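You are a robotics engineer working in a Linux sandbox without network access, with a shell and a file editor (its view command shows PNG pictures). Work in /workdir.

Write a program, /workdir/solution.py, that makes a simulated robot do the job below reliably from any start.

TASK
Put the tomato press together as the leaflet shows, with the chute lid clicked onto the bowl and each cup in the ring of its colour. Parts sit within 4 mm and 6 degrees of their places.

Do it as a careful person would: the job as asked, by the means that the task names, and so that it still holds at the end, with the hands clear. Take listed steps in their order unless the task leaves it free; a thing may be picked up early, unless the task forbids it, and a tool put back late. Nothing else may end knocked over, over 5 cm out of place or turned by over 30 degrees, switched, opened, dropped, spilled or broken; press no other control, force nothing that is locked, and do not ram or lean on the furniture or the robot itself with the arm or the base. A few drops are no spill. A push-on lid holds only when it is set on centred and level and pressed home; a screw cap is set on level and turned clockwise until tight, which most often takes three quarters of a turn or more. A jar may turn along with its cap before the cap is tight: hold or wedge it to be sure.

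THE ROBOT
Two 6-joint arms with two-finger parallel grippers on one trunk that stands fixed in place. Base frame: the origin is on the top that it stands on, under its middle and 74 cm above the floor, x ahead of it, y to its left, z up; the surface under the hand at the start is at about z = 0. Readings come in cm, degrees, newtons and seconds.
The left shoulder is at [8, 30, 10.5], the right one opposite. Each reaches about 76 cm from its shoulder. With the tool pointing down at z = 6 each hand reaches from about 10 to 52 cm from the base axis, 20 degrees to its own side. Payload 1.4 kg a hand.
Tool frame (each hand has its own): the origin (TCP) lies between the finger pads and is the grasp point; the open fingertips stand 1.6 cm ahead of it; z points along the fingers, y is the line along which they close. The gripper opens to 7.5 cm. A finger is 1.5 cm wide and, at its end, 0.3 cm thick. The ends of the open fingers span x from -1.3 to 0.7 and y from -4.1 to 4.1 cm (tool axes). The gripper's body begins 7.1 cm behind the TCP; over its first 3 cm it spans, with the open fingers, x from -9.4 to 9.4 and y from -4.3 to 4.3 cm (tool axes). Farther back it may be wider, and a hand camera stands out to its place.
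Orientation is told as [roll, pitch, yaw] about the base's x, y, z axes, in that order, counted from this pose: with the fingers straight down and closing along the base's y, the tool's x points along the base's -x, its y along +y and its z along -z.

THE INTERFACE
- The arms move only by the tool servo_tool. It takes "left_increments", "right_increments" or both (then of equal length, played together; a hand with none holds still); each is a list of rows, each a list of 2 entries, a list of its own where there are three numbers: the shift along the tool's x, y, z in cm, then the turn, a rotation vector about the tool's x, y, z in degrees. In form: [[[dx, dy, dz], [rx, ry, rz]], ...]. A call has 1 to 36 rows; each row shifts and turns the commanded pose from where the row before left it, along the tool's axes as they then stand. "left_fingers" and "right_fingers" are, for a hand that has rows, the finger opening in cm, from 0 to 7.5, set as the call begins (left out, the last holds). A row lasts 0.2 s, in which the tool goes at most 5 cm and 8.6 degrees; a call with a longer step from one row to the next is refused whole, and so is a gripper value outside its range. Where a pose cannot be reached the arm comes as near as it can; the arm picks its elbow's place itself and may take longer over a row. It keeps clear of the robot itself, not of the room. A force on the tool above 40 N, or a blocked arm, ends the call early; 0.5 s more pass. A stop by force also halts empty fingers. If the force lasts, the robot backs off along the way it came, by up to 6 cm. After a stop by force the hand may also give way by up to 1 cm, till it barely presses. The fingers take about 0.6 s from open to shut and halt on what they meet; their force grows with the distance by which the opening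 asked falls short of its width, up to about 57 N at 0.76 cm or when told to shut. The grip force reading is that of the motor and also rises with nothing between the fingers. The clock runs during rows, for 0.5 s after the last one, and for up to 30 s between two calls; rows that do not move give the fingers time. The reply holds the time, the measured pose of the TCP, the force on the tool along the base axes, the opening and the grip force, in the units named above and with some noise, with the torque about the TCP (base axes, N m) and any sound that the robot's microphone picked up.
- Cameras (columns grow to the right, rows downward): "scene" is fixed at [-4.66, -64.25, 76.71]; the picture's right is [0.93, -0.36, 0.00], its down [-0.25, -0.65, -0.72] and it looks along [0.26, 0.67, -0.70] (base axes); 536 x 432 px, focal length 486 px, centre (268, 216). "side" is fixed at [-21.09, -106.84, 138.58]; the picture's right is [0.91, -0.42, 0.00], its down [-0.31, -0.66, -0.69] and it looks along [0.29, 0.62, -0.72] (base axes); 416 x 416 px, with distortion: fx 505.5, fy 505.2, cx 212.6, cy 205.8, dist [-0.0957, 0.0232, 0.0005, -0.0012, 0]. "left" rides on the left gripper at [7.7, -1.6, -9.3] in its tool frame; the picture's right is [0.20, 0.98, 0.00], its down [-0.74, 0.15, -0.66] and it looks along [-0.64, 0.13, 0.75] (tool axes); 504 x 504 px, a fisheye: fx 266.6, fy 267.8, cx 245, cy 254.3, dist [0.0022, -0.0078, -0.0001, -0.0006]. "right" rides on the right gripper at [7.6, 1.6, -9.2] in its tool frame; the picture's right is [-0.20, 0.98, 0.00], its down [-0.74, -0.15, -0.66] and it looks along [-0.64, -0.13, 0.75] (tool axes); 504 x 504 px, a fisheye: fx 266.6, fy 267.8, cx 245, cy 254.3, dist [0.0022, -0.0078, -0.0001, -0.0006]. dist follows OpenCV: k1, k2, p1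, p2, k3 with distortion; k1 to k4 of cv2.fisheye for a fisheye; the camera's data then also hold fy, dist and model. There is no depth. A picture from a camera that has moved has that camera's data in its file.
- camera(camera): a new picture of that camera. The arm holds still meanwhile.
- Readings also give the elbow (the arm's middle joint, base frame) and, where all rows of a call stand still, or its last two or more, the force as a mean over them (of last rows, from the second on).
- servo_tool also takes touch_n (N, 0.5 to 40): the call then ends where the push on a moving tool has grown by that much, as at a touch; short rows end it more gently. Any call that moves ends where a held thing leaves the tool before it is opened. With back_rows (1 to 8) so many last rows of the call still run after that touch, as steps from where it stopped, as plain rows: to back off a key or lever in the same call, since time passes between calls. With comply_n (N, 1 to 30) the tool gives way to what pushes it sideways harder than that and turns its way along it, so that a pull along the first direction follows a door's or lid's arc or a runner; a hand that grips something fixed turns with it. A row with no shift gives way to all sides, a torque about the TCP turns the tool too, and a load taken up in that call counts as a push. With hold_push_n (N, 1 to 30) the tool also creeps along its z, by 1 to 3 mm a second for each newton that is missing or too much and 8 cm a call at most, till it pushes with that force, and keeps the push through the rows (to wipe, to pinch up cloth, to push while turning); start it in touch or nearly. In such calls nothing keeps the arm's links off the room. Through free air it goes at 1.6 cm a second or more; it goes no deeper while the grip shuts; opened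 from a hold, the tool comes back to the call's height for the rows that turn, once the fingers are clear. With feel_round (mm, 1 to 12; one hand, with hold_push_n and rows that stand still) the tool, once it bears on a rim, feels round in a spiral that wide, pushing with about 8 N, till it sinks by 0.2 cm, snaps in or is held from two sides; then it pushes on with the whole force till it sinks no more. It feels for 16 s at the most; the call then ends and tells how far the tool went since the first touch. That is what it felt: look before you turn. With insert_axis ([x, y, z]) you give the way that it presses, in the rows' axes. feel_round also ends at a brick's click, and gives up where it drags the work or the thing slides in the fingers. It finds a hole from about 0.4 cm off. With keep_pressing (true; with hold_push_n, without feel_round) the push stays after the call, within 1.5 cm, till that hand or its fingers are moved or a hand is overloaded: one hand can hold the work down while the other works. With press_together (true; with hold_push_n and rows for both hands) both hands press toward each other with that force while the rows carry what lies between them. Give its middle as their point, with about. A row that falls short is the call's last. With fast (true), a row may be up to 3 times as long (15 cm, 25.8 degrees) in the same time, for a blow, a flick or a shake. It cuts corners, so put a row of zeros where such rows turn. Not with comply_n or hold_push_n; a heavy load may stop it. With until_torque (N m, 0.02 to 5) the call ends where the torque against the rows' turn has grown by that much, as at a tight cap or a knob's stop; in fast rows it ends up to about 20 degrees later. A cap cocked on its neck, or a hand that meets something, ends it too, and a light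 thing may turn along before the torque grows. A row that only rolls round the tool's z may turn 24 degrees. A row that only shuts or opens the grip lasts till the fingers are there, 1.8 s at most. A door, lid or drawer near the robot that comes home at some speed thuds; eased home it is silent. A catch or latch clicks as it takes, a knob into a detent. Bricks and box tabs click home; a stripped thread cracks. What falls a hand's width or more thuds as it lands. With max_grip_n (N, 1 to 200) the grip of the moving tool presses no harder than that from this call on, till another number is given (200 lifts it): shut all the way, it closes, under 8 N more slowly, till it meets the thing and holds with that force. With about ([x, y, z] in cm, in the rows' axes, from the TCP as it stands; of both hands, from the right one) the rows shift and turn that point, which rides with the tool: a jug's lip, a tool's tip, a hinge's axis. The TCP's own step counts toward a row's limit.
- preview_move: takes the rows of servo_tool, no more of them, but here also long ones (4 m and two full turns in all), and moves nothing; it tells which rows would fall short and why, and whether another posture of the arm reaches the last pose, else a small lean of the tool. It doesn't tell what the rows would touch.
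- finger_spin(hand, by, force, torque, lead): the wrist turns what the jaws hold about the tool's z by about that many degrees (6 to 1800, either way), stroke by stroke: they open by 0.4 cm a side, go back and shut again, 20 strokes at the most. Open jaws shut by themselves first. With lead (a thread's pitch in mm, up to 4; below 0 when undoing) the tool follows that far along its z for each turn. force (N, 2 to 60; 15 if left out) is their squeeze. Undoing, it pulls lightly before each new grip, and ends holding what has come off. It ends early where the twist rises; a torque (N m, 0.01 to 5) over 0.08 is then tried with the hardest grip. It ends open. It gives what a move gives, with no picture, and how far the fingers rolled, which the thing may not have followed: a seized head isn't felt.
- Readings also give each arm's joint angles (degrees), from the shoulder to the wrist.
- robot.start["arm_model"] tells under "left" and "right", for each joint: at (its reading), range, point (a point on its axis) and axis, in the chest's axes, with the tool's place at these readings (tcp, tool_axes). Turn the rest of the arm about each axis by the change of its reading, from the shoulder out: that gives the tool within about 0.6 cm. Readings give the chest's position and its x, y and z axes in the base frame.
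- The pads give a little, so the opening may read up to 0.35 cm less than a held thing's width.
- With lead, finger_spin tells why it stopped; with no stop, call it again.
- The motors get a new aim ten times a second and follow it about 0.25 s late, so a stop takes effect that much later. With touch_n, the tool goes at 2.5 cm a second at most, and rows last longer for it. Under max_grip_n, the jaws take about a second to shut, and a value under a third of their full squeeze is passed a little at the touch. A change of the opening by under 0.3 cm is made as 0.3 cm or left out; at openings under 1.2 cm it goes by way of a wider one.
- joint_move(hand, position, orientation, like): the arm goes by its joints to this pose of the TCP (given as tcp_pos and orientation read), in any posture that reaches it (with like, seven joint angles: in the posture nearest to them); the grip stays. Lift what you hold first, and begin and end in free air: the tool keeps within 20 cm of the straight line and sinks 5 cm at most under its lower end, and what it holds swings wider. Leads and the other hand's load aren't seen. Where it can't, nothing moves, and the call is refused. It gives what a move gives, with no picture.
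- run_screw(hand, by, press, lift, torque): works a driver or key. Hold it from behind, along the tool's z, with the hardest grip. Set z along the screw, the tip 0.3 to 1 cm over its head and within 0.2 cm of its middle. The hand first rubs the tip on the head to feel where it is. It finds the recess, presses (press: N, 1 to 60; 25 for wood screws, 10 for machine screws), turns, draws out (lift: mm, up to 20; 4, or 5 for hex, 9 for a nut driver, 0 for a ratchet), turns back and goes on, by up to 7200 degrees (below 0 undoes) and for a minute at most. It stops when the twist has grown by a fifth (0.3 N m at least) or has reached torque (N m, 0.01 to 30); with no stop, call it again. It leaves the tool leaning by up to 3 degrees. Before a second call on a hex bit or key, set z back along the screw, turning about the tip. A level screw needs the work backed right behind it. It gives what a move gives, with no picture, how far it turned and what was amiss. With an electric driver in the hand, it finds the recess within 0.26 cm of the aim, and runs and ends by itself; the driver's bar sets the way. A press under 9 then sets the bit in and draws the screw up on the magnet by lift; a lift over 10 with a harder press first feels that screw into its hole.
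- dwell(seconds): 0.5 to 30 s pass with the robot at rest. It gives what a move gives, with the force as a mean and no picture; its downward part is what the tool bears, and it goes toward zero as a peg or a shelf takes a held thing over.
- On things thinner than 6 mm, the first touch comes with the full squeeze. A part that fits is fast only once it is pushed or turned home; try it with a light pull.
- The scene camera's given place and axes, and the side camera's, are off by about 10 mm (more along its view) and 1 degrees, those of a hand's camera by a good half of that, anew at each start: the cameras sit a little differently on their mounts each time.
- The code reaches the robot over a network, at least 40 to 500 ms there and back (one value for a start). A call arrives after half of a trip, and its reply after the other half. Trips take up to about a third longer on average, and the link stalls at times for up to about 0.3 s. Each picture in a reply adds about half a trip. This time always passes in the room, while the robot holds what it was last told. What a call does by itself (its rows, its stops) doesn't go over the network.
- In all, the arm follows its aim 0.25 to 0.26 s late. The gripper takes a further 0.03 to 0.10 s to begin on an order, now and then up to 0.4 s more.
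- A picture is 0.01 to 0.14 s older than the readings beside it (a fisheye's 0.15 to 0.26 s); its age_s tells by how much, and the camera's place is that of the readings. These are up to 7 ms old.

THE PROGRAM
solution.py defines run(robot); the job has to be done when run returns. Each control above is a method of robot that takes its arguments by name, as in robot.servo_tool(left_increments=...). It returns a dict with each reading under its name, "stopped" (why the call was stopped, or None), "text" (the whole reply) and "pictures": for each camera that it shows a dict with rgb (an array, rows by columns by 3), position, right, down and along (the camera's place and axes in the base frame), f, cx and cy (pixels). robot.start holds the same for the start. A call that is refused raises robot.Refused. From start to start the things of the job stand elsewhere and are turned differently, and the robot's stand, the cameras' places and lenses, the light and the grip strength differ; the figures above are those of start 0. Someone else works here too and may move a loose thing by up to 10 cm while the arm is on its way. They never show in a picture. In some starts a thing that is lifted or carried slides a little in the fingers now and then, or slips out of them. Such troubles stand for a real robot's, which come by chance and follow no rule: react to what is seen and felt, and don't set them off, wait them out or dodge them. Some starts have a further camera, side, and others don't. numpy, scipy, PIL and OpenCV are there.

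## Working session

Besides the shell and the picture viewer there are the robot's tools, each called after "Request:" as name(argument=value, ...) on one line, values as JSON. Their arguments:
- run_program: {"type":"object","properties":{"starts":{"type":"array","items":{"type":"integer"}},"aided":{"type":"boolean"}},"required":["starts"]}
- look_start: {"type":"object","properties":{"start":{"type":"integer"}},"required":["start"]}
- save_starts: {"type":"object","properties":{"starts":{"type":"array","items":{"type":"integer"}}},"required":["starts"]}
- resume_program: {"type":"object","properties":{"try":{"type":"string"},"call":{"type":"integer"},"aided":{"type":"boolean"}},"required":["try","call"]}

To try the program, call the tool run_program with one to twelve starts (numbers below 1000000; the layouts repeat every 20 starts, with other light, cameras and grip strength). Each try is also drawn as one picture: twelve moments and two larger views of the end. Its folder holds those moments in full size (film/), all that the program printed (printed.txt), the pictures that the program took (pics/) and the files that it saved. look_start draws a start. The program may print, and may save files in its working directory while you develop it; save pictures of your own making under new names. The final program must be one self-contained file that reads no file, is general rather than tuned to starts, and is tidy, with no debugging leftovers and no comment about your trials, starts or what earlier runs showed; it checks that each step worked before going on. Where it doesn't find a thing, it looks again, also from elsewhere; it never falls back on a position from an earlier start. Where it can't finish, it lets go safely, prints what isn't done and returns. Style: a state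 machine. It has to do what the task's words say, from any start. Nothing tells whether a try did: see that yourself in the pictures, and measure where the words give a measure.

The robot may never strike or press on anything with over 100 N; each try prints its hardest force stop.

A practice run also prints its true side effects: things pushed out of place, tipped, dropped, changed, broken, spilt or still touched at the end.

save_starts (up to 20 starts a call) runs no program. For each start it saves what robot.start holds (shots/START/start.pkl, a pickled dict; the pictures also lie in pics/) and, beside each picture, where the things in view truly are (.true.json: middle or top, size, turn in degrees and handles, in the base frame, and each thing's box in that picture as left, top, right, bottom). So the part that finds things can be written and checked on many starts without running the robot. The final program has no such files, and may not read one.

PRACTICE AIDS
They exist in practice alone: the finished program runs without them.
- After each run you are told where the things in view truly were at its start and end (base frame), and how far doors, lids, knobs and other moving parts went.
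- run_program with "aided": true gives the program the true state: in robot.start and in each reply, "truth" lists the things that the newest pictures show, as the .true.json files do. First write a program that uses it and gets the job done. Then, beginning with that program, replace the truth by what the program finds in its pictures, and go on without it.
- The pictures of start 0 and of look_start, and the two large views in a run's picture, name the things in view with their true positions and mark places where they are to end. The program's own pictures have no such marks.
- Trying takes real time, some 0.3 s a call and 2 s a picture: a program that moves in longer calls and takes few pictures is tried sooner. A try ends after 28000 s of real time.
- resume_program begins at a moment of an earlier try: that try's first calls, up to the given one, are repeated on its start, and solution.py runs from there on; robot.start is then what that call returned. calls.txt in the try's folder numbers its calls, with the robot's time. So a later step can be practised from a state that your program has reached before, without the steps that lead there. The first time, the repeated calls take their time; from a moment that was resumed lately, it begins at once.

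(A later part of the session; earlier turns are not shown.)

```bash
cd /workdir; cat src/j_job.py
```

```text
# ---------------------------------------------------------------- the job, as a state machine

LOOKOUTS = [(name, tucked(swing)) for name, swing in
            (("left", 15), ("right", 15), ("left", 60), ("right", 60), ("right", -35), ("left", -35))]
LOOKOUTS += [(name, np.array([swing, -2.0, 80, 84, 90, 0])) for name in SIDES for swing in (-20, 15, 50)]
MEETINGS = [pose(rot_x(90 * side), (40, 0, 27)) for side in SIDES.values()]
IN_HAND = sigmas(0.15, 0.15, 0.15, 2, 2, 2)
TURNED = sigmas(0, 0, 0, 0, 0, 15)
SET_DOWN = sigmas(0.15, 0.15, 0.3, 1.5, 1.5, 2)
JOSTLED = sigmas(0.04, 0.04, 0.01, 0.1, 0.1, 0.3)
MOVED_AT_MOST, NEAR, ALL_ROUND = 14, 28, 60
LIGHT_PUSH = 3
CLICK_PUSHES = (12, 17, 22, 27, 32)
FEELING = [(radius, 0) for radius in (0.1, 0.2, 0.3, 0.4)]
FEELING += [(0.15, sign * turn) for turn in (0.7, 1.4, 2.1, 2.8) for sign in (1, -1)]
TRIES_A_GRIP, RESEATINGS, PATIENCE = 4, 2, 14


class Job:
    """Each state is a method that returns the next one."""

    def __init__(self, robot):
        self.robot, belief = robot, Belief()
        self.scene = Scene(belief)
        self.arms = {name: Arm(robot, name, belief) for name in SIDES}
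        self.arm, self.view, self.plan, self.taken = self.arms["right"], None, None, None
        self.todo, self.done, self.undone = [], [], []
        self.lookouts, self.shunned, self.setbacks, self.reseatings = list(LOOKOUTS), [], 0, 0

    def run(self, state):
        while state is not None:
            try:
                state = state()
            except Stopped as why:
                state = self.setback(f"the arm was stopped: {why}", self.recover)

    # What the states share

    @property
    def step(self):
        return self.todo[0]

    @property
    def part(self):
        return self.scene.things[self.step.part]

    @property
    def hold(self):
        return self.plan.hold

    @property
    def holding(self):
        return bool(self.todo) and self.part.holder is self.arm

    @property
    def squashed(self):
        """Whether a soft ring is oval in the fingers, as it is unless something in it holds them apart."""
        return self.hold.shut > 0 and self.arm.width < self.hold.shut + 0.17

    def setback(self, what, state):
        """Goes on with that state, unless this step has gone wrong too often."""
        print(f"{self.step.part}: {what}" if self.todo else what)
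        self.setbacks += 1
        if self.setbacks > PATIENCE + 4:
            return self.report
        return self.give_up if self.setbacks == PATIENCE else state

    def other(self, arm):
        return next(other for other in self.arms.values() if other is not arm)

    def parked(self, arm):
        """The arm waits swung outward, and the more so where the things show that the table goes on."""
        edge = max(apply(t.world, t.points)[:, 1].dot(arm.side).max() for t in self.scene.known())
        return tucked(-80 if edge > 51 else -35)

    def room(self, arm, later=False):
        """What the arm has to keep clear of: the other one is parked, unless for now it holds a part out."""
        other = self.other(arm)
        return Room(self.scene, arm, other, None if self.scene.carries(other) and not later else self.parked(other))

    def plan_for(self, arm, step, near=None):
        return best_plan(self.room(arm), self.room(arm, later=True), step, self.shunned, near)

    def take_arm(self, arm):
        """Parks the other arm unless it holds a part, and works on with this one."""
        self.arm = self.other(arm)
        if np.abs(self.arm.q - self.parked(self.arm)).max() > 3 and not self.scene.carries(self.arm):
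            self.go(self.parked(self.arm))
        self.arm = arm

    def way_to(self, posture, width):
        room = Room(self.scene, self.arm, self.other(self.arm))
        return room.route(posture, width, 2.0) or room.route(posture, width, 1.0)

    def go(self, posture, opening=None):
        way = self.way_to(posture, max(self.arm.width, opening or 0))
        if way is None:
            raise Stopped("there is no clear way")
        self.arm.travel(way, fingers=opening)

    def lift(self):
        """Raises the hand a little, and until the part in it is clear of all that stands round it."""
        rise = clear_height(self.scene, self.part, self.part.world) - self.part.world[2, 3] if self.holding else 0
        self.arm.glide(raised(self.arm.world, max(rise, 2)), free=rise < 4)

    def hand_over(self, given):
        """The hand that has held the part out by this plan lets go of it, draws back, and is parked."""
        giver = given.arm
        giver.set_fingers(given.hold.width + given.hold.gape)
        giver.weight = 0
        giver.glide(shift(*self.part.world[:3, :3] @ given.away * 6) @ giver.world, free=False)
        self.take_arm(self.arm)

    def look(self, watched=None, reach=NEAR):
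        """Takes a picture and follows the things near the hand in it; tells whether the watched one is there."""
        scene, arm = self.scene, self.arm
        self.view, missed = arm.look(), []
        seen = None if watched is None else scene.follow(arm, self.view, watched, unsure=True)
        for thing in scene.known():
            near = norm((thing.world - arm.world)[:3, 3]) < reach and (thing.name not in TRAYS or reach > NEAR)
            if near and thing is not watched and scene.follow(arm, self.view, thing) is False:
                missed.append(thing)
        for thing in missed:
            if thing.astray and scene.follow(arm, self.view, thing, unsure=True):
                continue
            if thing.holder is None and thing.name not in TRAYS:
                scene.find(arm, self.view, thing, MOVED_AT_MOST)
        return seen

    def look_from(self, postures, watched=None, reach=ALL_ROUND):
        """Looks from the first of these postures that is well clear of everything and has a clear way to it."""
        arm = self.arm
        roomy = self.room(arm).gaps(np.array(postures), arm.width).min(1) > 2
        ways = (self.way_to(posture, arm.width) for posture in itertools.compress(postures, roomy))
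        if way := next(filter(None, ways), None):
            arm.travel(way)
        return self.look(watched, reach)

    def look_better(self, thing, others=()):
        """Looks at a thing from that posture, close by or among the others, which shows it best."""
        arm, here, shown = self.arm, self.arm.q, []
        postures = np.array([*self.room(arm).detours(here, (-6, -3, 0, 5)), *others])
        for arm.q in postures:
            M, blockers = inv(arm.camera) @ thing.world, self.scene.blockers(arm, thing)
            shown.append(Outline(self.view, thing.solids, M, blockers).weight.sum() * unit(M[:3, 3])[2])
        arm.q = here
        return self.look_from(postures[np.argsort(shown)[::-1]], thing, NEAR)

    def look_closely(self, thing):
        """Seeks a thing from close above, where it shows how it lies; tells whether it was found."""
        middle = apply(thing.world, thing.middle)
        arm = min(self.arms.values(), key=lambda arm: norm(middle - arm.root[:3, 3]))
        bearing = heading(middle - arm.root[:3, 3])
        postures = arm.posture_for(np.array([
            pose(rot_z(bearing + turn) @ rot_y(-tilt) @ TOOL_DOWN, middle) @ shift(0, 0, -back)
            for back in (7, 11, 16) for tilt in (5, 25) for turn in (0, -40, 40, -80, 80)]))
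        self.take_arm(arm)
        self.look_better(thing, postures[leeway(postures) > 2])
        return self.scene.find(arm, self.view, thing, fallen=True)

    def look_into_bowl(self, ring):
        """Seeks a ring where the bowl's wall would hide it; tells whether it was found."""
        bowl, last = self.scene.things["bowl"], ring.pose
        if bowl.pose is None:
            return False
        self.scene.put(ring, None, raised(bowl.world, 0.5), FALLEN)
        ring.astray = True
        if found := self.look_closely(ring):
            return found
        ring.pose, ring.astray = last, True
        return False

    def search(self, thing):
        """Looks for a thing in the last picture, from above, and from the lookouts; tells whether it was found."""
        scene, known = self.scene, thing.pose is not None
        if known and scene.find(self.arm, self.view, thing, MOVED_AT_MOST, fallen=True):
            return True
        if thing.flat and self.look_into_bowl(thing):
            return True
        lookouts = [(self.arm.name, facing(self.arm, thing))] if known else []
        lookouts += [(name, [posture]) for name, posture in LOOKOUTS if name == self.arm.name]
        lookouts += [(name, [posture]) for name, posture in LOOKOUTS if name != self.arm.name and not self.holding]
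        for name, postures in lookouts:
            self.take_arm(self.arms[name])
            seen = self.look_from(postures, thing if known else None)
            if scene.find(self.arm, self.view, thing, fallen=True) or seen:
                return True
        return False

    def cheapest(self, step, start=None):
        """The best plan of either arm that has a way to the part, as it stands or if it stood at start."""
        part, stands = self.part, (self.part.pose, self.part.holder)
        if start is not None:
            part.pose, part.holder = start, None
        plans = filter(None, (self.plan_for(arm, step) for arm in self.arms.values() if arm is not part.holder))
        best = next((plan for plan in sorted(plans, key=lambda plan: plan.cost) if self.room(plan.arm).route(
            plan.arm.posture_for(plan.before(part, STAND_OFF)), plan.hold.width + plan.hold.gape, 1.0)), None)
        part.pose, part.holder = stands
        return best

    def cheapest_of(self, steps, start=None):
        """The best plan, and its step, for any of some steps that are given with what they cost later on."""
        ways = [(cost + plan.cost, (plan, step)) for cost, step in steps if (plan := self.cheapest(step, start))]
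        return min(ways, key=lambda way: way[0], default=(0, None))[1]

    def stopovers(self, places, tilt, turns):
        """Steps that leave the part at these places, tilted away from a shoulder or so many degrees off that way."""
        poses = [(cost, shift(*place[:3, 3]), heading((place - arm.root)[:2, 3]) + turn)
                 for cost, place in places for turn in turns for arm in self.arms.values()]
        return [(cost, self.step.set_aside(self.scene.base, at @ self.part.resting(rot_z(turn) @ rot_y(tilt))))
                for cost, at, turn in poses]

    def by_way_of(self, way, otherwise):
        """Goes on with this plan and its step before the present one, or else with the other state."""
        if not way:
            return otherwise
        self.plan, step = way
        self.todo.insert(0, step)
        return self.reach

    def over_seat(self, height, x=0.0, y=0.0, turn=0.0):
        """The tool's pose that holds the part as it is to sit, at this height over its seat."""
        seat = seat_of(self.scene, self.step) @ spin(2, self.plan.turn + turn)
        return shift(x, y, height) @ seat @ inv(self.part.pose)

    def off_seat(self, step):
        """The pose of a step's part in the axes of its seat."""
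        return inv(seat_of(self.scene, step)) @ self.scene.things[step.part].world

    def height(self):
        return self.part.world[2, 3] - seat_of(self.scene, self.step)[2, 3]

    def misfit(self, step):
        """How far a step's part is off its seat, as a share of what is allowed."""
        off = self.off_seat(step)
        turn = abs(wrap(heading(off[:, 0]) * 360 / step.period)) * step.period / 360
        return max(norm(off[:2, 3]) / 0.4, abs(off[2, 3]) / 0.45, tilt_of(off) / 5, turn / 5.5)

    def clicked(self):
        return "snap" in self.arm.heard or "click" in self.arm.heard

    def disturbed(self):
        """The finished steps whose parts have been moved off their seats since."""
        parts = [self.scene.things[step.part] for step in self.done]
        return [step for step, part in zip(self.done, parts)
                if part.pose is None or self.scene.loose(part) and self.misfit(step) > 2]

    def still_there(self):
        """Takes a picture of the part where it stands, and finds its turn anew; tells whether it is there."""
        if self.part.features:
            self.scene.doubt(self.part, TURNED)
        return self.look(self.part)

    def still_held(self):
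        """Takes a picture; tells whether it and the fingers' opening show the part in the hand."""
        arm, part, hold = self.arm, self.part, self.hold
        part.solids = part.shape
        if self.squashed:
            part.squash(part.pose[1, :3], arm.width)
        self.look(part)
        if hold.shut:
            seen = self.scene.colour_shows(arm, self.view, part, inv(arm.mount) @ part.pose, FAINT_COLOUR)
            return seen and norm((part.pose @ self.plan.grip)[:3, 3]) < 1.2
        return 0.3 * hold.width < arm.width < hold.width + 0.8

    def missing(self, what):
        """Goes on to seek the part."""
        self.part.holder, self.part.pose, self.part.astray = None, self.part.world, True
        return self.setback(what, self.seek)

    # The states

    def rise(self):
        """Both hands rise from the table."""
        for arm in self.arms.values():
            self.scene.fit_fingers(arm, View(self.robot.start["pictures"][arm.name]))
            tool, across = forward(arm.side, arm.q), rot_z(-arm.side * arm.q[0])[:, 1]
            lifted = pose(rot(-15 * across) @ tool[:3, :3], tool[:3, 3] + 7 * UP)
            arm.travel([inverse(arm.side, lifted), tucked(arm.q[0])])
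            arm.align_aim(tucked(15))
        return self.survey

    def survey(self):
        """Looks over the table from one lookout after another, until every thing is found."""
        scene, trays_too = self.scene, len(LOOKOUTS) - len(self.lookouts) < 4
        missing = [thing for thing in scene.things.values() if thing.pose is None]
        if not self.lookouts or not any(trays_too or thing.name not in TRAYS for thing in missing):
            return self.begin
        name, posture = self.lookouts.pop(0)
        self.arm = self.arms[name]
        if self.other(self.arm).q[0] > 30 or self.other(self.arm).q[1] > -20:
            self.other(self.arm).travel([tucked(15)])
        self.arm.travel([posture])
        self.view = self.arm.look()
        scene.fit_fingers(self.arm, self.view)
        for thing in scene.known():
            scene.follow(self.arm, self.view, thing)
        for thing in missing:
            scene.find(self.arm, self.view, thing)
        return self.survey

    def begin(self):
        """Lays the steps out for the base as it was found."""
        self.todo, self.lookouts = leaflet_steps(math.copysign(1, self.scene.red_side)), None
        if self.scene.base.pose is None:
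            print("The base of the press was not found.")
            return self.report
        return self.choose

    def choose(self):
        """Picks the next step, and the arm and the grip for it."""
        again = self.disturbed()
        self.done = [step for step in self.done if step not in again]
        self.todo = again + [step for step in self.todo if not step.aside]
        if self.todo and self.part.pose is None:
            self.part.astray = True
        if self.scene.astray():
            return self.seek
        if not self.todo:
            return self.finish
        if not self.step.clicks and self.misfit(self.step) < 1:
            self.scene.put(self.part, self.scene.base, self.part.world, SET_DOWN)
            return self.tick_off
        if self.part.flat and tilt_of(self.part.world) > 120:
            return self.turn_over
        self.plan = self.cheapest(self.step)
        return self.reach if self.plan else self.setback("no grip takes it from where it is to its seat", self.relay)

    def seek(self):
        """Seeks the things that aren't where they were thought to be; with a part in the hand, only the base."""
        base = self.scene.base
        for thing in [base] if self.holding else self.scene.astray():
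            if thing.astray and not self.search(thing):
                print(f"The {thing.name} was not found.")
                thing.astray = False
                if thing is not base:
                    thing.pose = thing.holder = None
                if thing is base or self.todo and thing is self.part:
                    return self.give_up
            elif thing.flat:
                self.look_closely(thing)
        if self.holding:
            return self.carry
        return self.setback("not all is where it was seen", self.seek) if self.scene.astray() else self.choose

    def relay(self):
        """Finds a pose on the table by way of which the part can get to its seat.

        A part that has fallen over may have to be let go leaning, or first be laid down another way round."""
        step, part, base = self.step, self.part, self.scene.base
        upright = tilt_of(part.world) < 35 or not part.lying_tilts()
        onward = [(plan.cost, place) for place in free_places(self.scene, part, 5)
                  if (plan := self.cheapest(step, place))]
        stands = [(cost, step.set_aside(base, place, step.period if upright else 10)) for cost, place in onward]
        way = self.cheapest_of(stands)
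        if not way and not upright:
            leans = self.stopovers(onward[:3], part.safe_lean(), [0])
            lying = min(part.lying_tilts(), key=lambda tilt: abs(tilt - tilt_of(part.world)))
            way = self.cheapest_of(leans)
            for _, lay in self.stopovers(onward[:3], lying, [0, 50, -50, 100, -100]):
                if not way and (plan := self.cheapest(lay)) and self.cheapest_of(leans[:2], seat_of(self.scene, lay)):
                    way = plan, lay
        return self.by_way_of(way, self.turn_over if part.flat else self.look_again)

    def turn_over(self):
        """A ring that can only be taken from its foot is turned over by passing it from hand to hand."""
        offers = [(0, self.step.offer(self.scene.base, at)) for at in MEETINGS]
        return self.by_way_of(self.cheapest_of(offers), self.reseat)

    def reseat(self):
        """A ring that no grip reaches in the bowl comes to lie otherwise when the bowl is lifted and set on again."""
        ring, bowl = self.part, self.scene.things["bowl"]
        inside = norm(apply(inv(bowl.world) @ ring.world, ring.middle) - bowl.middle) < bowl.foot
        if not inside or self.reseatings == RESEATINGS:
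            return self.look_again
        self.todo.insert(0, next(step for step in self.done if step.part == bowl.name))
        self.done.remove(self.step)
        self.reseatings, self.shunned, ring.pose, ring.holder = self.reseatings + 1, [], None, None
        self.plan = self.cheapest(self.step)
        return self.reach if self.plan else self.choose

    def look_again(self):
        """A part that no grip reaches may stand otherwise than it seemed."""
        if self.setbacks > TRIES_A_GRIP:
            return self.give_up
        self.look_closely(self.part)
        return self.setback("it has been looked at anew", self.choose)

    def reach(self):
        """Goes to the part, and sees from close by whether the grip still suits it."""
        arm, part = self.plan.arm, self.part
        self.take_arm(arm)
        self.go(arm.posture_for(self.plan.before(part, STAND_OFF)), self.hold.width + self.hold.gape)
        seen = self.still_there()
        if seen is None:
            seen = self.look_better(part)
        if not seen:
            return self.missing("it isn't where it was")
        step = dataclasses.replace(self.step, holds=[self.hold])
        self.plan = self.plan_for(arm, step, arm.world)
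        if self.plan is None:
            return self.setback("this hand can't take it as it stands", self.choose)
        way = gap(arm.world, self.plan.before(part, STAND_OFF))
        if norm(way[:3]) > 2.5 or norm(way[3:]) > 15:
            self.go(arm.posture_for(self.plan.before(part, STAND_OFF)))
        return self.grasp

    def grasp(self):
        """Lowers the fingers over the part, shuts them and lifts it."""
        step, arm, part, plan, hold = self.step, self.arm, self.part, self.plan, self.hold
        arm.glide(plan.before(part, 1.2), speed=1)
        if self.still_there() is False:
            return self.missing("it isn't where it was")
        arm.settle(plan.before(part, 0.6), np.zeros(3), 0.15, tries=4)
        arm.glide(plan.on(part), free=False)
        if norm((arm.world - plan.on(part))[:3, 3]) > 0.9:
            arm.glide(plan.before(part, STAND_OFF), free=False)
            self.shunned.append(plan.grip)
            return self.setback("the fingers met it", self.reach)
        arm.settle(plan.on(part), np.zeros(3), 0.12, tries=2)
        arm.set_fingers(hold.shut)
        given = self.taken if self.scene.carries(self.other(arm)) else None
        self.plan = self.taken = plan.righted()
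        self.scene.put(part, arm, part.world @ plan.grip @ inv(self.plan.grip), IN_HAND)
        arm.weight, arm.weight_at = step.weight, apply(part.pose, part.middle)
        if given:
            self.hand_over(given)
        if self.squashed:
            arm.set_fingers(hold.firm)
        self.lift()
        arm.heard = ""
        if self.still_held():
            return self.carry
        self.shunned.append(plan.grip)
        return self.lost

    def carry(self):
        """Takes the part to over its seat."""
        plan, planned = plan_as_held(self.room(self.arm), self.step, self.plan), self.part.pose
        if plan is None:
            return self.setback("as it is held, it can't be set on its seat", self.set_down)
        self.plan, seat = plan, seat_of(self.scene, self.step)
        self.go(self.arm.posture_for(self.over_seat(hover_height(self.scene, self.step))))
        if not self.still_held():
            return self.lost
        if self.step.offered:
            self.shunned = []
            return self.choose
        if self.scene.base.astray or norm((seat_of(self.scene, self.step) - seat)[:3, 3]) > 3:
            return self.setback("the base has been moved", self.seek)
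        slid = gap(planned, self.part.pose)
        if norm(slid[:3]) > 0.8 or norm(slid[3:]) > 8:
            return self.setback("it slid in the fingers", self.carry)
        return self.enter

    def enter(self):
        """Brings the part to just over its narrow fit, looks once more, and centres it."""
        step, arm, foot = self.step, self.arm, self.part.pose[:3, 3]
        if self.height() > step.entry + 3.5:
            arm.settle(self.over_seat(hover_height(self.scene, step) - 1), foot, 0.3)
        arm.glide(self.over_seat(step.entry + 0.8), speed=0.8)
        seat = seat_of(self.scene, step)
        if not self.still_held():
            return self.lost
        if self.scene.base.astray or norm((seat_of(self.scene, step) - seat)[:3, 3]) > 1.5:
            self.lift()
            return self.setback("the base has been moved", self.seek)
        arm.settle(self.over_seat(step.entry + 0.5), self.part.pose[:3, 3], 0.08)
        arm.heard = ""
        return self.lower

    def lower(self):
        """Lowers the part with a light push, first into its narrow fit and then down to its seat."""
        step, drop = self.step, self.plan.drop
        for goal in sorted({max(step.entry - 1.2, drop), drop}, reverse=True):
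            for push in (0, LIGHT_PUSH):
                if self.height() > goal + (0.25 if push else 0.1):
                    self.arm.glide(self.over_seat(goal), speed=0.4, free=False, push=push)
            if self.height() > goal + 0.5:
                return self.feel
        return self.press if step.clicks else self.release

    def feel(self):
        """The part bears on a rim: under a light push it is led round and turned until it sinks."""
        height = self.height()
        for radius, turn in FEELING:
            if turn and not self.step.play:
                break
            self.arm.glide(*(self.over_seat(height - 0.3, *rot_z(a)[:2, 0] * radius, turn * self.step.play)
                             for a in np.linspace(0, 360, 8)), free=False, push=LIGHT_PUSH)
            if self.height() < height - 0.3:
                self.scene.belief.turn(self.part, -(turn + 0.6 * np.sign(turn)) * self.step.play, 2)
                return self.lower
        return self.setback("it doesn't go onto its seat", self.recover)

    def press(self):
        """Pushes straight down, harder each time, until the part clicks."""
        arm, tool = self.arm, self.over_seat(0)
        for push in CLICK_PUSHES:
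            if not self.clicked():
                arm.glide(tool, free=False, push=push)
        arm.glide(arm.world, free=False)
        return self.release if self.clicked() else self.setback("it didn't click", self.recover)

    def release(self):
        """Opens the fingers and draws them off the part."""
        step, arm, part, scene = self.step, self.arm, self.part, self.scene
        away, turn = part.world[:3, :3] @ self.plan.away, heading(self.off_seat(step)[:, 0])
        rise = max(hover_height(scene, step) - self.height() - self.hold.depth - 3, 1)
        arm.set_fingers(self.hold.width + (self.hold.gape if step.aside else 0.8))
        arm.weight = 0
        scene.put(part, None if step.aside else scene.base, seat_of(scene, step) @ pose(rot_z(turn)), SET_DOWN)
        if 4 < tilt_of(part.world) < 35 and step.aside:
            scene.put(part, None, part.stood_up(), STANDING)
        scene.doubt(scene.things[step.host], JOSTLED)
        off = shift(*away * (self.hold.depth + 0.5)) @ arm.world
        with contextlib.suppress(Stopped):
            arm.glide(off, raised(off, rise), speed=0.8, free=False)
        return self.check

    def check(self):
        """Sees whether the part sits on its seat; a ring's edges are so like its seat's that its colour must show."""
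        step, part = self.step, self.part
        part.astray = part.flat
        seen = self.look(part) or self.look_better(part)
        if seen and (step.aside or (self.clicked() if step.clicks else self.misfit(step) < 1)):
            return self.tick_off
        self.shunned.append(self.plan.grip)
        if part.flat or not seen:
            return self.missing("it isn't plainly seen on its seat")
        return self.setback("it doesn't sit right", self.choose)

    def tick_off(self):
        """The step is done."""
        step, self.shunned = self.todo.pop(0), []
        if not step.aside:
            self.done.append(step)
            self.setbacks = 0
        return self.choose

    def lost(self):
        """The part is not in the fingers: it has fallen onto its seat, or onto the table."""
        part, arm = self.part, self.arm
        if norm(self.off_seat(self.step)[:2, 3]) < 1.5:
            return self.setback("it left the fingers over its seat", self.release)
        self.scene.put(part, None, part.stood_up(), STANDING)
        arm.weight = 0
        arm.set_fingers(self.hold.width + self.hold.gape)
        self.look()
        return self.missing("it isn't in the fingers")

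    def set_down(self):
        """Finds a free place on which the part can be set down, upright or else as it is held."""
        part, places = self.part, free_places(self.scene, self.part, 8)
        if self.step.aside and len(self.todo) > 1:
            self.todo.pop(0)
        rests = [part.resting(R) for R in [rot_x(180)] * part.flat + [part.world[:3, :3]]]
        for place in places + [shift(*place[:3, 3]) @ rest for rest in rests for place in places]:
            aside = self.step.set_aside(self.scene.base, place)
            if plan_as_held(self.room(self.arm), aside, self.plan):
                self.todo.insert(0, aside)
                return self.carry
        return self.report

    def recover(self):
        """The hand rises, looks, and takes the step up again; what keeps going wrong is tried with another grip."""
        with contextlib.suppress(Stopped):
            self.lift()
            self.arm.align_aim(self.arm.q)
        if self.lookouts is not None:
            return self.survey
        if not self.holding:
            self.look()
            self.shunned += [self.plan.grip] if self.plan else []
            return self.choose
        if not self.still_held():
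            return self.lost
        if self.setbacks % TRIES_A_GRIP:
            return self.carry
        self.shunned.append(self.plan.grip)
        return self.set_down

    def give_up(self):
        """Leaves the rest undone; a part that is held is set down first."""
        if self.taken and self.scene.carries(self.taken.arm):
            self.plan = self.taken
            self.take_arm(self.plan.arm)
        state = self.set_down() if self.holding else self.finish
        kept = 1 if state == self.carry else 0
        self.todo, self.undone = self.todo[:kept], self.undone + self.todo[kept:]
        return state

    def finish(self):
        """Both hands go clear, and a last look shows whether all is still in its place."""
        self.take_arm(self.arm)
        self.look_from(facing(self.arm, self.scene.base))
        if not self.undone and (self.scene.astray() or self.disturbed()):
            return self.setback("Something has been moved.", self.choose)
        return self.report

    def report(self):
        left = [step.part for step in self.undone + self.todo if not step.aside]
        print("Not put in place: " + ", ".join(left) + "." if left else "The press is put together.")


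def run(robot):
    job = Job(robot)
    job.run(job.rise)
```

```bash
cd /workdir; cat src/e_kin.py; cat src/d_parts.py; cat dev/ed.py; cat dev/off.py; cat dev/harness.py
```

```text
# ---------------------------------------------------------------- arm kinematics, for arrays of postures

SIDES = {"left": 1, "right": -1}
LOW = np.array([-110.0, -33, 26, -85, 12, -116])
HIGH = np.array([125.0, 100, 142, 86, 168, 116])
JOINT_AXES = (2, 1, 1, 1, 0, 2)
JOINT_ZEROS = np.array([0, 0, 90, 90, 90, 0])
UPPER_ARM, FOREARM, WRIST = 26.4, (24.5, 0, 6), 7.4
WRIST_TO_TOOL = pose(TOOL_DOWN, (-4.4, 0, -16.63))
HAND_MIDDLE = (-4.4, 0, -11)


def spin(axis, degrees):
    """Poses that turn about the x, y or z axis by these angles."""
    a = np.radians(degrees)
    M = np.broadcast_to(np.eye(4), np.shape(a) + (4, 4)).copy()
    i, j = (axis + 1) % 3, (axis + 2) % 3
    M[..., i, i] = M[..., j, j] = np.cos(a)
    M[..., j, i], M[..., i, j] = np.sin(a), -np.sin(a)
    return M


def joint_signs(side):
    return np.array([-side, 1, 1, 1, side, side])


def link_frames(side, q):
    """The frame after each of the six joints, and last that of the tool."""
    links = ((6, 30 * side, 10.5), (2, 0, 0), (0, 0, UPPER_ARM), FOREARM, (0, 0, -WRIST), (0, 0, 0))
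    angles, M, frames = (np.asarray(q, float) - JOINT_ZEROS) * joint_signs(side), np.eye(4), []
    for k, link in enumerate(links):
        M = M @ shift(*link) @ spin(JOINT_AXES[k], angles[..., k])
        frames.append(M)
    return frames + [M @ WRIST_TO_TOOL]


def forward(side, q):
    return link_frames(side, q)[-1]


def inverse(side, M):
    """Joint angles for these tool poses; the elbow is stretched out where they lie too far."""
    M = M @ inv(WRIST_TO_TOOL)
    x, y, z = np.moveaxis(M[..., :3, 3] - [6, 30 * side, 10.5], -1, 0)
    swing = np.arctan2(y, x)
    R = spin(2, -np.degrees(swing)) @ M
    pitch, roll = np.arctan2(R[..., 0, 2], R[..., 2, 2]), np.arctan2(R[..., 1, 0], R[..., 1, 1])
    lean = np.arcsin(np.clip(-R[..., 1, 2], -1, 1))
    r, z = np.hypot(x, y) - 2 + WRIST * np.sin(pitch), z + WRIST * np.cos(pitch)
    length, crook = math.hypot(FOREARM[0], FOREARM[2]), math.atan2(FOREARM[2], FOREARM[0])
    bend = np.arccos(np.clip((r * r + z * z - UPPER_ARM ** 2 - length ** 2) / (2 * UPPER_ARM * length), -1, 1))
    shoulder = np.arctan2(r, z) - np.arctan2(length * np.sin(bend), UPPER_ARM + length * np.cos(bend))
    elbow = bend + crook - np.pi / 2
    angles = np.stack([swing, shoulder, elbow, pitch - shoulder - elbow, lean, roll], -1)
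    return np.degrees(angles) * joint_signs(side) + JOINT_ZEROS


def leeway(q):
    """Degrees to the nearest joint limit."""
    return np.minimum(q - LOW, HIGH - q).min(-1)


def jacobian(side, q):
    """The tool's nudge for a degree of each joint."""
    *frames, tool = link_frames(side, q)
    return np.array([carried(F, tool)[:, 3 + k] for F, k in zip(frames, JOINT_AXES)]).T * joint_signs(side)


def weight_pull(side, q, point=HAND_MIDDLE):
    """The lever by which a weight at this point of the tool turns each joint."""
    *frames, tool = link_frames(side, q)
    weight_at = (tool @ np.r_[point, 1])[..., :3]
    return np.stack([(np.cross(weight_at - F[..., :3, 3], -UP) * F[..., :3, k]).sum(-1)
                     for F, k in zip(frames, JOINT_AXES)], -1) * joint_signs(side)


def gripper_balls(side, width):
    """Balls (x, y, z, radius) in tool axes that stand for the fingers, the gripper's body and its camera."""
    levels = np.array([[(x, width / 2 + y, z) for x in np.linspace(*xs, 3) for y in ys] for xs, ys, z in FINGER])
    finger = np.concatenate([np.linspace(levels[0], levels[1], 7)[:-1], np.linspace(levels[1], levels[2], 8),
                             [levels[2] + [0, 0.2, -1.5]]]).reshape(-1, 3)
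    fingers = np.c_[np.r_[finger, finger * [1, -1, 1]], np.zeros(2 * len(finger))]
    body = [(x, y, -8.2, 1.7) for x in (-7.7, -4.4, -1.2) for y in (-3, 0, 3)]
    body += [(-9.1, y, z, 0.4) for y in (-4, -2, 0, 2, 4) for z in (-6.9, -9.7)]
    motor = [(-4.4, 0, z, 3.5) for z in (-11.5, -15)]
    camera = [(7.7, -1.6 * side, -9.6, 2.3), (5, -side, -11, 1.6), (2, -side / 2, -12, 1.6)]
    return np.r_[fingers, body, motor, camera]


LINK_BALLS = {1: [(0, 0, z, 4.2) for z in (0, 7, 14, 21, 26.4)],
              2: [(x, 0, 6, 4.2) for x in (5, 11.5, 18, 24.5)],
              4: [(0, 0, 0, 4.4), (0, 0, 4, 4.4)]}


def placed(M, balls):
    """The balls for each of the poses M."""
    balls = np.asarray(balls, float)
    centres = balls[:, :3] @ M[..., :3, :3].swapaxes(-1, -2) + M[..., None, :3, 3]
    return np.concatenate([centres, np.broadcast_to(balls[:, 3:], centres.shape[:-1] + (1,))], -1)
# ---------------------------------------------------------------- the things of the job
# Each has its origin in the middle of its foot. The base has its own on the shaft's axis, y toward the posts.

RING = np.array([5.77, -9.43, 1.26])
TRAYS = ("green tray", "white tray")
CAGE_WALL = Lathe([(4.58, 0), (4.97, 0), (4.97, 6.38), (4.58, 6.38)])


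def base_shape():
    housing = [(0, 1.26), (6.49, 1.26), (5.92, 8.86), (5.55, 9.9), (1.38, 9.9), (1.38, 11.5), (1.18, 11.72),
               (0.63, 11.72), (0.63, 14.34), (0.27, 15.0), (0, 15.0)]
    solids = [Lathe(housing, soft=(2, 5, 6)),
              prism([(x, y - 3.0) for x, y in rounded(10.55, 11.05, 3.14, 4)], (0.45, 1.26))]
    for s in (-1, 1):
        solids += [disc(r, pose(None, RING * [s, 1, 1])) for r in (3.9, 3.49, 3.23)]
        solids.append(box((0.74 * s, 1.69 * s), (5.93, 7.59), (9.92, 11.68)))
    return solids + [box((-1.7, 1.7), (5.5, 7.6), (1.26, 9.9), drawn=False)]


def cup_shape():
    return [Lathe([(0, 0), (2.88, 0), (3.03, 0.15), (3.36, 7.0), (3.16, 7.0), (2.86, 0.33), (0, 0.33)], soft=(1, 2))]


def bowl_shape():
    wall = [(1.46, 0), (5.27, 0), (5.5, 0.23), (5.5, 6.2), (5.15, 6.2), (5.15, 0.5), (1.46, 0.5)]
    spouts = [Lathe([(0, 0), (0.66, 0), (0.66, 3.73), (0, 3.73)],
                    pose(rot_z(a)) @ pose(rot_y(100.3), (5.4, 0, 1.75)), soft=(1,)) for a in (-122, -58)]
    return [Lathe(wall, soft=(1, 2)), *spouts, box((-0.55, 0.55), (5.45, 7.2), (0.2, 1.5))]


def seal_shape():
    return [Lathe([(1.55, 0), (2.22, 0), (2.2, 0.8), (1.99, 1.15), (1.45, 1.15), (1.45, 0.3)], soft=(2, 5))]


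def cage_shape():
    rings = [Lathe([(4.58, 5.56), (4.97, 5.56), (4.97, 6.38), (4.58, 6.38)]),
             Lathe([(3.97, 0), (5.07, 0), (5.07, 0.47), (3.97, 0.47)])]
    return rings + [box((4.56, 4.89), (-0.38, 0.38), (0.47, 5.56), pose(rot_z(a))) for a in range(0, 360, 60)]


def sieve_shape():
    return [Lathe([(2.47, 0), (3.08, 0), (3.08, 0.42), (3.41, 0.42), (4.38, 6.65), (4.43, 6.65), (4.43, 7.6),
                   (4.01, 7.6), (4.01, 6.65), (3.08, 0.43), (2.47, 0.43)], soft=(4, 5))]


def auger_shape():
    core = [(0, 0), (2.55, 0), (2.55, 2.89), (1.68, 4.62), (0.76, 4.99), (0.76, 7.27), (0.63, 7.4), (0, 7.4)]
    flights = [Rib(helix([(2.57, 0.46), (2.57, 3.16), (2.01, 4.22)], a, a + 468), 0.285) for a in (0, 180)]
    return [Lathe(core, soft=(2, 5)), *flights]


def lid_shape():
    return [Lathe([(5.53, 0), (5.8, 0), (5.78, 3.03), (5.46, 3.45), (2.43, 3.45), (2.43, 8.5), (2.03, 8.5),
                   (2.03, 3.1), (5.53, 2.8)], hard=(2, 3))]


def funnel_shape():
    return [Lathe([(2.55, 0), (2.85, 0), (2.85, 1.33), (5.38, 3.6), (4.98, 3.6), (2.81, 1.58), (2.12, 1.58),
                   (2.12, 1.28), (2.55, 1.28)])]


def pusher_shape():
    return [Lathe([(0, 0), (1.62, 0), (1.92, 0.3), (1.92, 4.59), (2.53, 4.59), (2.53, 4.99), (1.28, 4.99),
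                   (1.28, 7.66), (1.04, 7.9), (0, 7.9)], soft=(1, 2, 7, 8))]


def tray_shape():
    outer, inner = rounded(15.5, 15.0, 1.6, 1), rounded(15.05, 14.55, 1.3, 1)
    rim = [prism([outer[k - 1], outer[k], inner[k], inner[k - 1]], (0.2, 1.2)) for k in range(len(outer))]
    return rim + [box((-14.6, 14.6), (-14.1, 14.1), (0, 0.3), drawn=False)]


@functools.lru_cache(64)
def finger_shape(width):
    """The gripper in tool axes at this opening; only the fingers' long edges and tips are drawn."""
    solids = [box((-9, 0.1), (-4.6, 4.6), (-20, -6.3), drawn=False)]
    for s in (-1, 1):
        tip, kink, knee = ([(x, s * (width / 2 + y), z) for x in xs for y in ys] for xs, ys, z in FINGER)
        for piece in (Hull(tip + kink), Hull(kink + knee)):
            piece.keep_edges((np.abs(piece.tangents[:, 2]) > 0.1) | (piece.points[:, 2] > 1))
            solids.append(piece)
        solids.append(box((-6, 0.7), (s * (width / 2 + 0.2), s * (width / 2 + 2.3)), (-7.5, -4.86), drawn=False))
    return solids


FINGER = (((0.48, -0.74), (0, 0.25), 1.6), ((0.65, -3.12), (0.07, 0.64), -1.25), ((0.7, -6.0), (0.23, 2.09), -4.85))
def sub(p,*pairs):
    p='/workdir/'+p; s=open(p).read()
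    for a,b in zip(pairs[::2],pairs[1::2]):
        assert s.count(a)==1,(p,a,s.count(a)); s=s.replace(a,b)
    open(p,'w').write(s)
def cut(p,a,b,new):
    p='/workdir/'+p; s=open(p).read(); assert s.count(a)==1,(a,s.count(a)); i=s.index(a); k=s.index(b,i) if b else len(s); open(p,'w').write(s[:i]+new+s[k:])
# offline: load a dumped state
import os,sys; os.makedirs('/tmp/off',exist_ok=True); _cwd=os.getcwd(); os.chdir('/tmp/off')
exec(open('/workdir/dev/harness.py').read()); os.chdir(_cwd)
class Fake:
    def __init__(s): s.start=start(0)
def job(run,name):
    d=pickle.load(open(sorted(glob.glob(f"/workdir/runs/{run}*/state{name}*"),key=len)[0],'rb')); j=Job(Fake()); load(j,d); return j
def pic(run,n):
    f=glob.glob(f'/workdir/runs/{run}*/pics/{n:03d}_*.png')[0]; d=json.load(open(f[:-4]+'.json')); d['rgb']=cv2.imread(f)[:,:,::-1]; return d
def shot(run,call):
    d=min(glob.glob(f"/workdir/runs/{run}*"),key=len); cams=[int(l.split()[0]) for l in open(d+'/calls.txt') if 'camera' in l]
    fs=[f for f in sorted(glob.glob(d+'/pics/*.png')) if not os.path.basename(f).startswith('000')]
    f=fs[len(fs)-len(cams)+cams.index(call)]; p=json.load(open(f[:-4]+'.json')); p['rgb']=cv2.imread(f)[:,:,::-1]; return p
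def relook(j,run,call):
    p=shot(run,call); a=j.arm; a.q=inverse(a.side,camera_pose(p)@inv(a.drawn_mount)); a.loosen(); j.view=View(p); return j.view
# dev harness: logs, overlays, state dumps, resume
import sys; sys.path.insert(0,'/workdir/dev')
for _f in ('/workdir/dev/lib.py',): exec(open(_f).read())
from sv import NAMES,tpose
import builtins,traceback
cv2.setNumThreads(1)
CFG=json.load(open('/workdir/dev/cfg.json'))
TM={}; LOG=open('log.txt','w'); TILES=[]; ST={'calls':0,'looks':0,'state':'','truth':{},'reply':None}
def log(*a): builtins.print(*a,file=LOG,flush=True)
def print(*a,**k):
    builtins.print(*a,**k)
    if not k: log('!!',*a)
def f2(v): return ' '.join(f'{x:.2f}' for x in np.ravel(v))
class Proxy:
    def __init__(s,r): s._r=r; s.start=r.start; s.Refused=r.Refused
    def __getattr__(s,k):
        f=getattr(s._r,k)
        def g(**kw):
            ST['calls']+=1; t0=time.time(); r=f(**kw); TM[k]=TM.get(k,0)+time.time()-t0; TM['n'+k]=TM.get('n'+k,0)+1; TM['rows']=TM.get('rows',0)+sum(len(v) for a,v in kw.items() if 'incre' in a)
            if k!='camera': ST['reply']=r
            if r.get('truth'):
                T=r['truth']; T=T['things'] if isinstance(T,dict) else T
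                ST['truth']={**{n:t for n,t in ST['truth'].items() if 'base' in n},**{t['name']:t for t in T}}
            odd=[l for l in r['text'].split('\n') if l and not l.startswith(('left_','right_','t:','chest','head','left joints allow','right joints allow','truth','taken'))]
            if odd and k!='camera': log('    ##',k,{a:b for a,b in kw.items() if 'incre' not in a and a not in('like','position','orientation')},' | '.join(odd)[:400])
            return r
        return g
def wrapm(cls,name,after):
    f=getattr(cls,name)
    def g(s,*a,**k):
        r=f(s,*a,**k); after(s,r,*a,**k); return r
    g.__name__=name; setattr(cls,name,g)
def after_follow(s,r,postures,free=True,push=0,**k):
    e=(forward(s.side,s.q)-forward(s.side,postures[-1]))[:3,3]; R=ST['reply']
    log(f'    move#{ST["calls"]} {s.name[0]} n{len(postures)} err {f2(e)} dq {np.abs(s.q-postures[-1]).max():.1f} F {R[s.name+"_force"]} w {s.width}'+('' if free else f' push {push}'))
    builtins.print(json.dumps(dict(c=ST['calls'],arm=s.name,free=bool(free),push=float(push),n=len(postures),causes=ST.pop('causes',None),short=(postures[-1]-s.q).tolist(),lag=(inverse(s.side,s.aim)-s.q).tolist(),est=s.lag.tolist(),q=s.q.tolist(),held=ST.get('held'),at=list(s.weight_at),F=R[s.name+'_force'],T=R[s.name+'_ft_torque'])),file=LAGS,flush=True)
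wrapm(Arm,'follow',after_follow)
wrapm(Arm,'learn_lag',lambda s,r,causes,*a: ST.update(causes=causes.tolist())); LAGS=open('lags.jsonl','w')
wrapm(Scene,'put',lambda s,r,t,h,*a: ST.update(held=t.name if isinstance(h,Arm) else None if ST.get('held')==t.name else ST.get('held')))
wrapm(Arm,'set_fingers',lambda s,r,*a,**k: log(f'    fingers {a[0]:.2f} -> {s.width} {ST["reply"][s.name+"_grasp_force"]}'))
_accept=Scene.accept; FITS=[]
def accept(s,arm,view,thing,f,floor):
    M=inv(arm.camera)@thing.world; r=_accept(s,arm,view,thing,f,floor)
    if r is not None: FITS.append((thing,r,f,gap(M,f.pose),s.blockers(arm,thing)))
    return r
Scene.accept=accept
wrapm(Scene,'find',lambda s,r,arm,view,thing,*a,**k: ST['state']!='survey' and log('    find',thing.name,k or '',r,f2(thing.world[:3,3])+f' tilt {tilt_of(thing.world):.0f}' if r else ''))
def after_look(j,r,watched=None,*a,**k):
    ST['looks']+=1; arm=j.arm
    log(f'  look{ST["looks"]}#{ST["calls"]} {arm.name[0]}',r,'; '.join(f"{t.name} {f.score:.2f}/{f.count:.0f} d{np.linalg.norm(g[:3]):.2f} a{np.linalg.norm(g[3:5]):.1f}"+('' if ok else ' MISS') for t,ok,f,g,b in FITS))
    if j.todo and j.plan and j.part.pose is not None:
        O=j.off_seat(j.step); off=f'off seat {f2(O[:3,3])} tilt {tilt_of(O):.1f} yaw {heading(O[:,0]):.1f}'
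        if j.holding: log('     inhand',f2(gap(inv(j.plan.grip),j.part.pose)),'|',off)
        elif j.part.holder is not None: log('     '+off)
        T=ST['truth']; n=NAMES[j.part.name]
        if n in T and NAMES['base'] in T:
            t=T[n]; B=tpose('base',T[NAMES['base']]); E=inv(j.scene.base.world)@j.part.world; log('     truth',f2(apply(inv(B),t['centre'])),t['foot_top_z'],'tilt',t['tilt'],'yaw',round(wrap(t['yaw']-T[NAMES['base']]['yaw']),1),'| est',f2(apply(E,[0,-.45*(j.part.name=='bowl'),t['size'][2]/2])),f'yaw {heading(E[:,0]):.0f}')
    im=np.ascontiguousarray(cv2.resize((255*(j.view.rgb[:,:,::-1]/255.)**.75).astype(np.uint8),None,fx=2,fy=2,interpolation=cv2.INTER_CUBIC))
    for t,ok,f,g,b in FITS:
        for u in Outline(j.view,t.solids,f.pose,b,300).pixels: cv2.circle(im,tuple(np.rint((2*u+.5)*8).astype(int)),8,((255,0,255) if t is watched else (0,255,255)) if ok else (0,0,255),-1,cv2.LINE_AA,3)
    cv2.putText(im,f'{ST["looks"]} {j.step.part if j.todo else ""} {ST["state"]}',(5,25),0,.8,(0,255,255),2)
    cv2.imwrite(f'look{ST["looks"]:03d}.jpg',im,[1,85]); FITS.clear()
wrapm(Job,'look',after_look)
def dump(j):
    b=j.scene.belief; nm=lambda h:None if h is None else h.name
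    return dict(cov=b.cov,rows={m.name:r for m,r in b.rows.items()},calls=ST['calls'],looks=ST['looks'],red=j.scene.red_side,
        steps={k:[(s.part,s.seat,s.period,s.offered) if s.aside else s.part for s in getattr(j,k)] for k in('todo','done')},
        arms={n:{k:v for k,v in vars(a).items() if k not in('robot','belief')} for n,a in j.arms.items()},arm=j.arm.name,
        things={n:(t.pose,nm(t.holder),t.turn_proof,[s.frame for s in t.solids],t.astray) for n,t in j.scene.things.items()},
        job={k:v for k,v in vars(j).items() if k not in('robot','scene','arms','arm','view','plan','taken','todo','done','undone')},view=j.view and j.view.lens,
        plan=j.plan and {**vars(j.plan),'arm':j.plan.arm.name,'hold':vars(j.plan.hold)},taken=j.taken and {**vars(j.taken),'arm':j.taken.arm.name,'hold':vars(j.taken.hold)},state=ST['state'])
def load(j,d):
    b=j.scene.belief; M={**j.arms,**j.scene.things,None:None}
    b.cov=d['cov']; b.rows={M[n]:r for n,r in d['rows'].items()}; ST['calls']=d['calls']; ST['looks']=d['looks']; j.scene.red_side=d['red']
    for n,a in d['arms'].items(): vars(j.arms[n]).update(a)
    for n,(p,h,tp,fr,*ast) in d['things'].items():
        t=M[n]; t.pose,t.holder,t.turn_proof=p,M[h],tp; t.astray=bool(ast and ast[0])
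    S={s.part:s for s in leaflet_steps(math.copysign(1,d['red']))}
    for k,v in d['steps'].items(): setattr(j,k,[S[s] if isinstance(s,str) else S[s[0]].offer(j.scene.base,j.scene.base.world@s[1]) if s[3:]==(True,) else S[s[0]].set_aside(j.scene.base,j.scene.base.world@s[1],s[2]) for s in v])
    vars(j).update(d['job']); j.arm=M[d['arm']]
    if d['view'] is not None: j.view=View({**d['view'],'rgb':cv2.imdecode(d['view']['rgb'],1) if d['view']['rgb'].ndim<3 else d['view']['rgb']})
    for k in('plan','taken'):
        if d.get(k): setattr(j,k,Plan(**{'choice':(0,1,0),**d[k],'arm':M[d[k]['arm']],'hold':Hold(**d[k]['hold'])}))
_src=open('/workdir/src/j_job.py').read(); import re
STATES=sorted(set(re.findall(r'def (\w+)\(self\):',_src[_src.index('# The states'):])))
def wraps(n):
    f=getattr(Job,n)
    def g(j):
        ST['state']=n; d=dump(j)
        if d['view'] is not None: d['view']={**d['view'],'rgb':cv2.imencode('.jpg',j.view.rgb,[1,97 if n in('seek','lost') else 30])[1]}
        pickle.dump(d,open(f'state{ST["calls"]:03d}_{n}.pkl','wb'))
        log(f'{n} #{ST["calls"]}',(j.step.part+' aside'*j.step.aside) if j.todo else '',f'{time.time()-T0:.0f}s')
        if n=='choose' and j.todo and j.step.part==CFG.get('until'): return None
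        r=f(j)
        if n=='begin': FITS.clear(); log('  missing',[t.name for t in j.scene.things.values() if t.pose is None],'red',round(j.scene.red_side))
        if n in('choose','reach','carry') and j.plan: p=j.plan; log(f'  plan {p.arm.name} tilt {tilt_of(p.grip@pose(TOOL_DOWN)):.0f} drop {p.drop} cost {p.cost:.1f}')
        return r
    g.__name__=n; setattr(Job,n,g)
for _n in STATES: wraps(_n)
T0=time.time()
if CFG.get('extra'): exec(open(CFG['extra']).read())
def run(robot):
    global T0; T0=time.time()
    r=Proxy(robot)
    try:
        if CFG.get('resume'):
            d=pickle.load(open(CFG['resume'],'rb')); r.start=start(0); j=Job(r); load(j,d); j.run(getattr(j,d['state']))
        else:
            j=Job(r); j.run(j.rise)
    except Exception: log('!! CRASH',traceback.format_exc()); raise
    log('end',f'{time.time()-T0:.0f}s',{k:round(v) for k,v in TM.items()},'cpu',round(time.process_time()))
```

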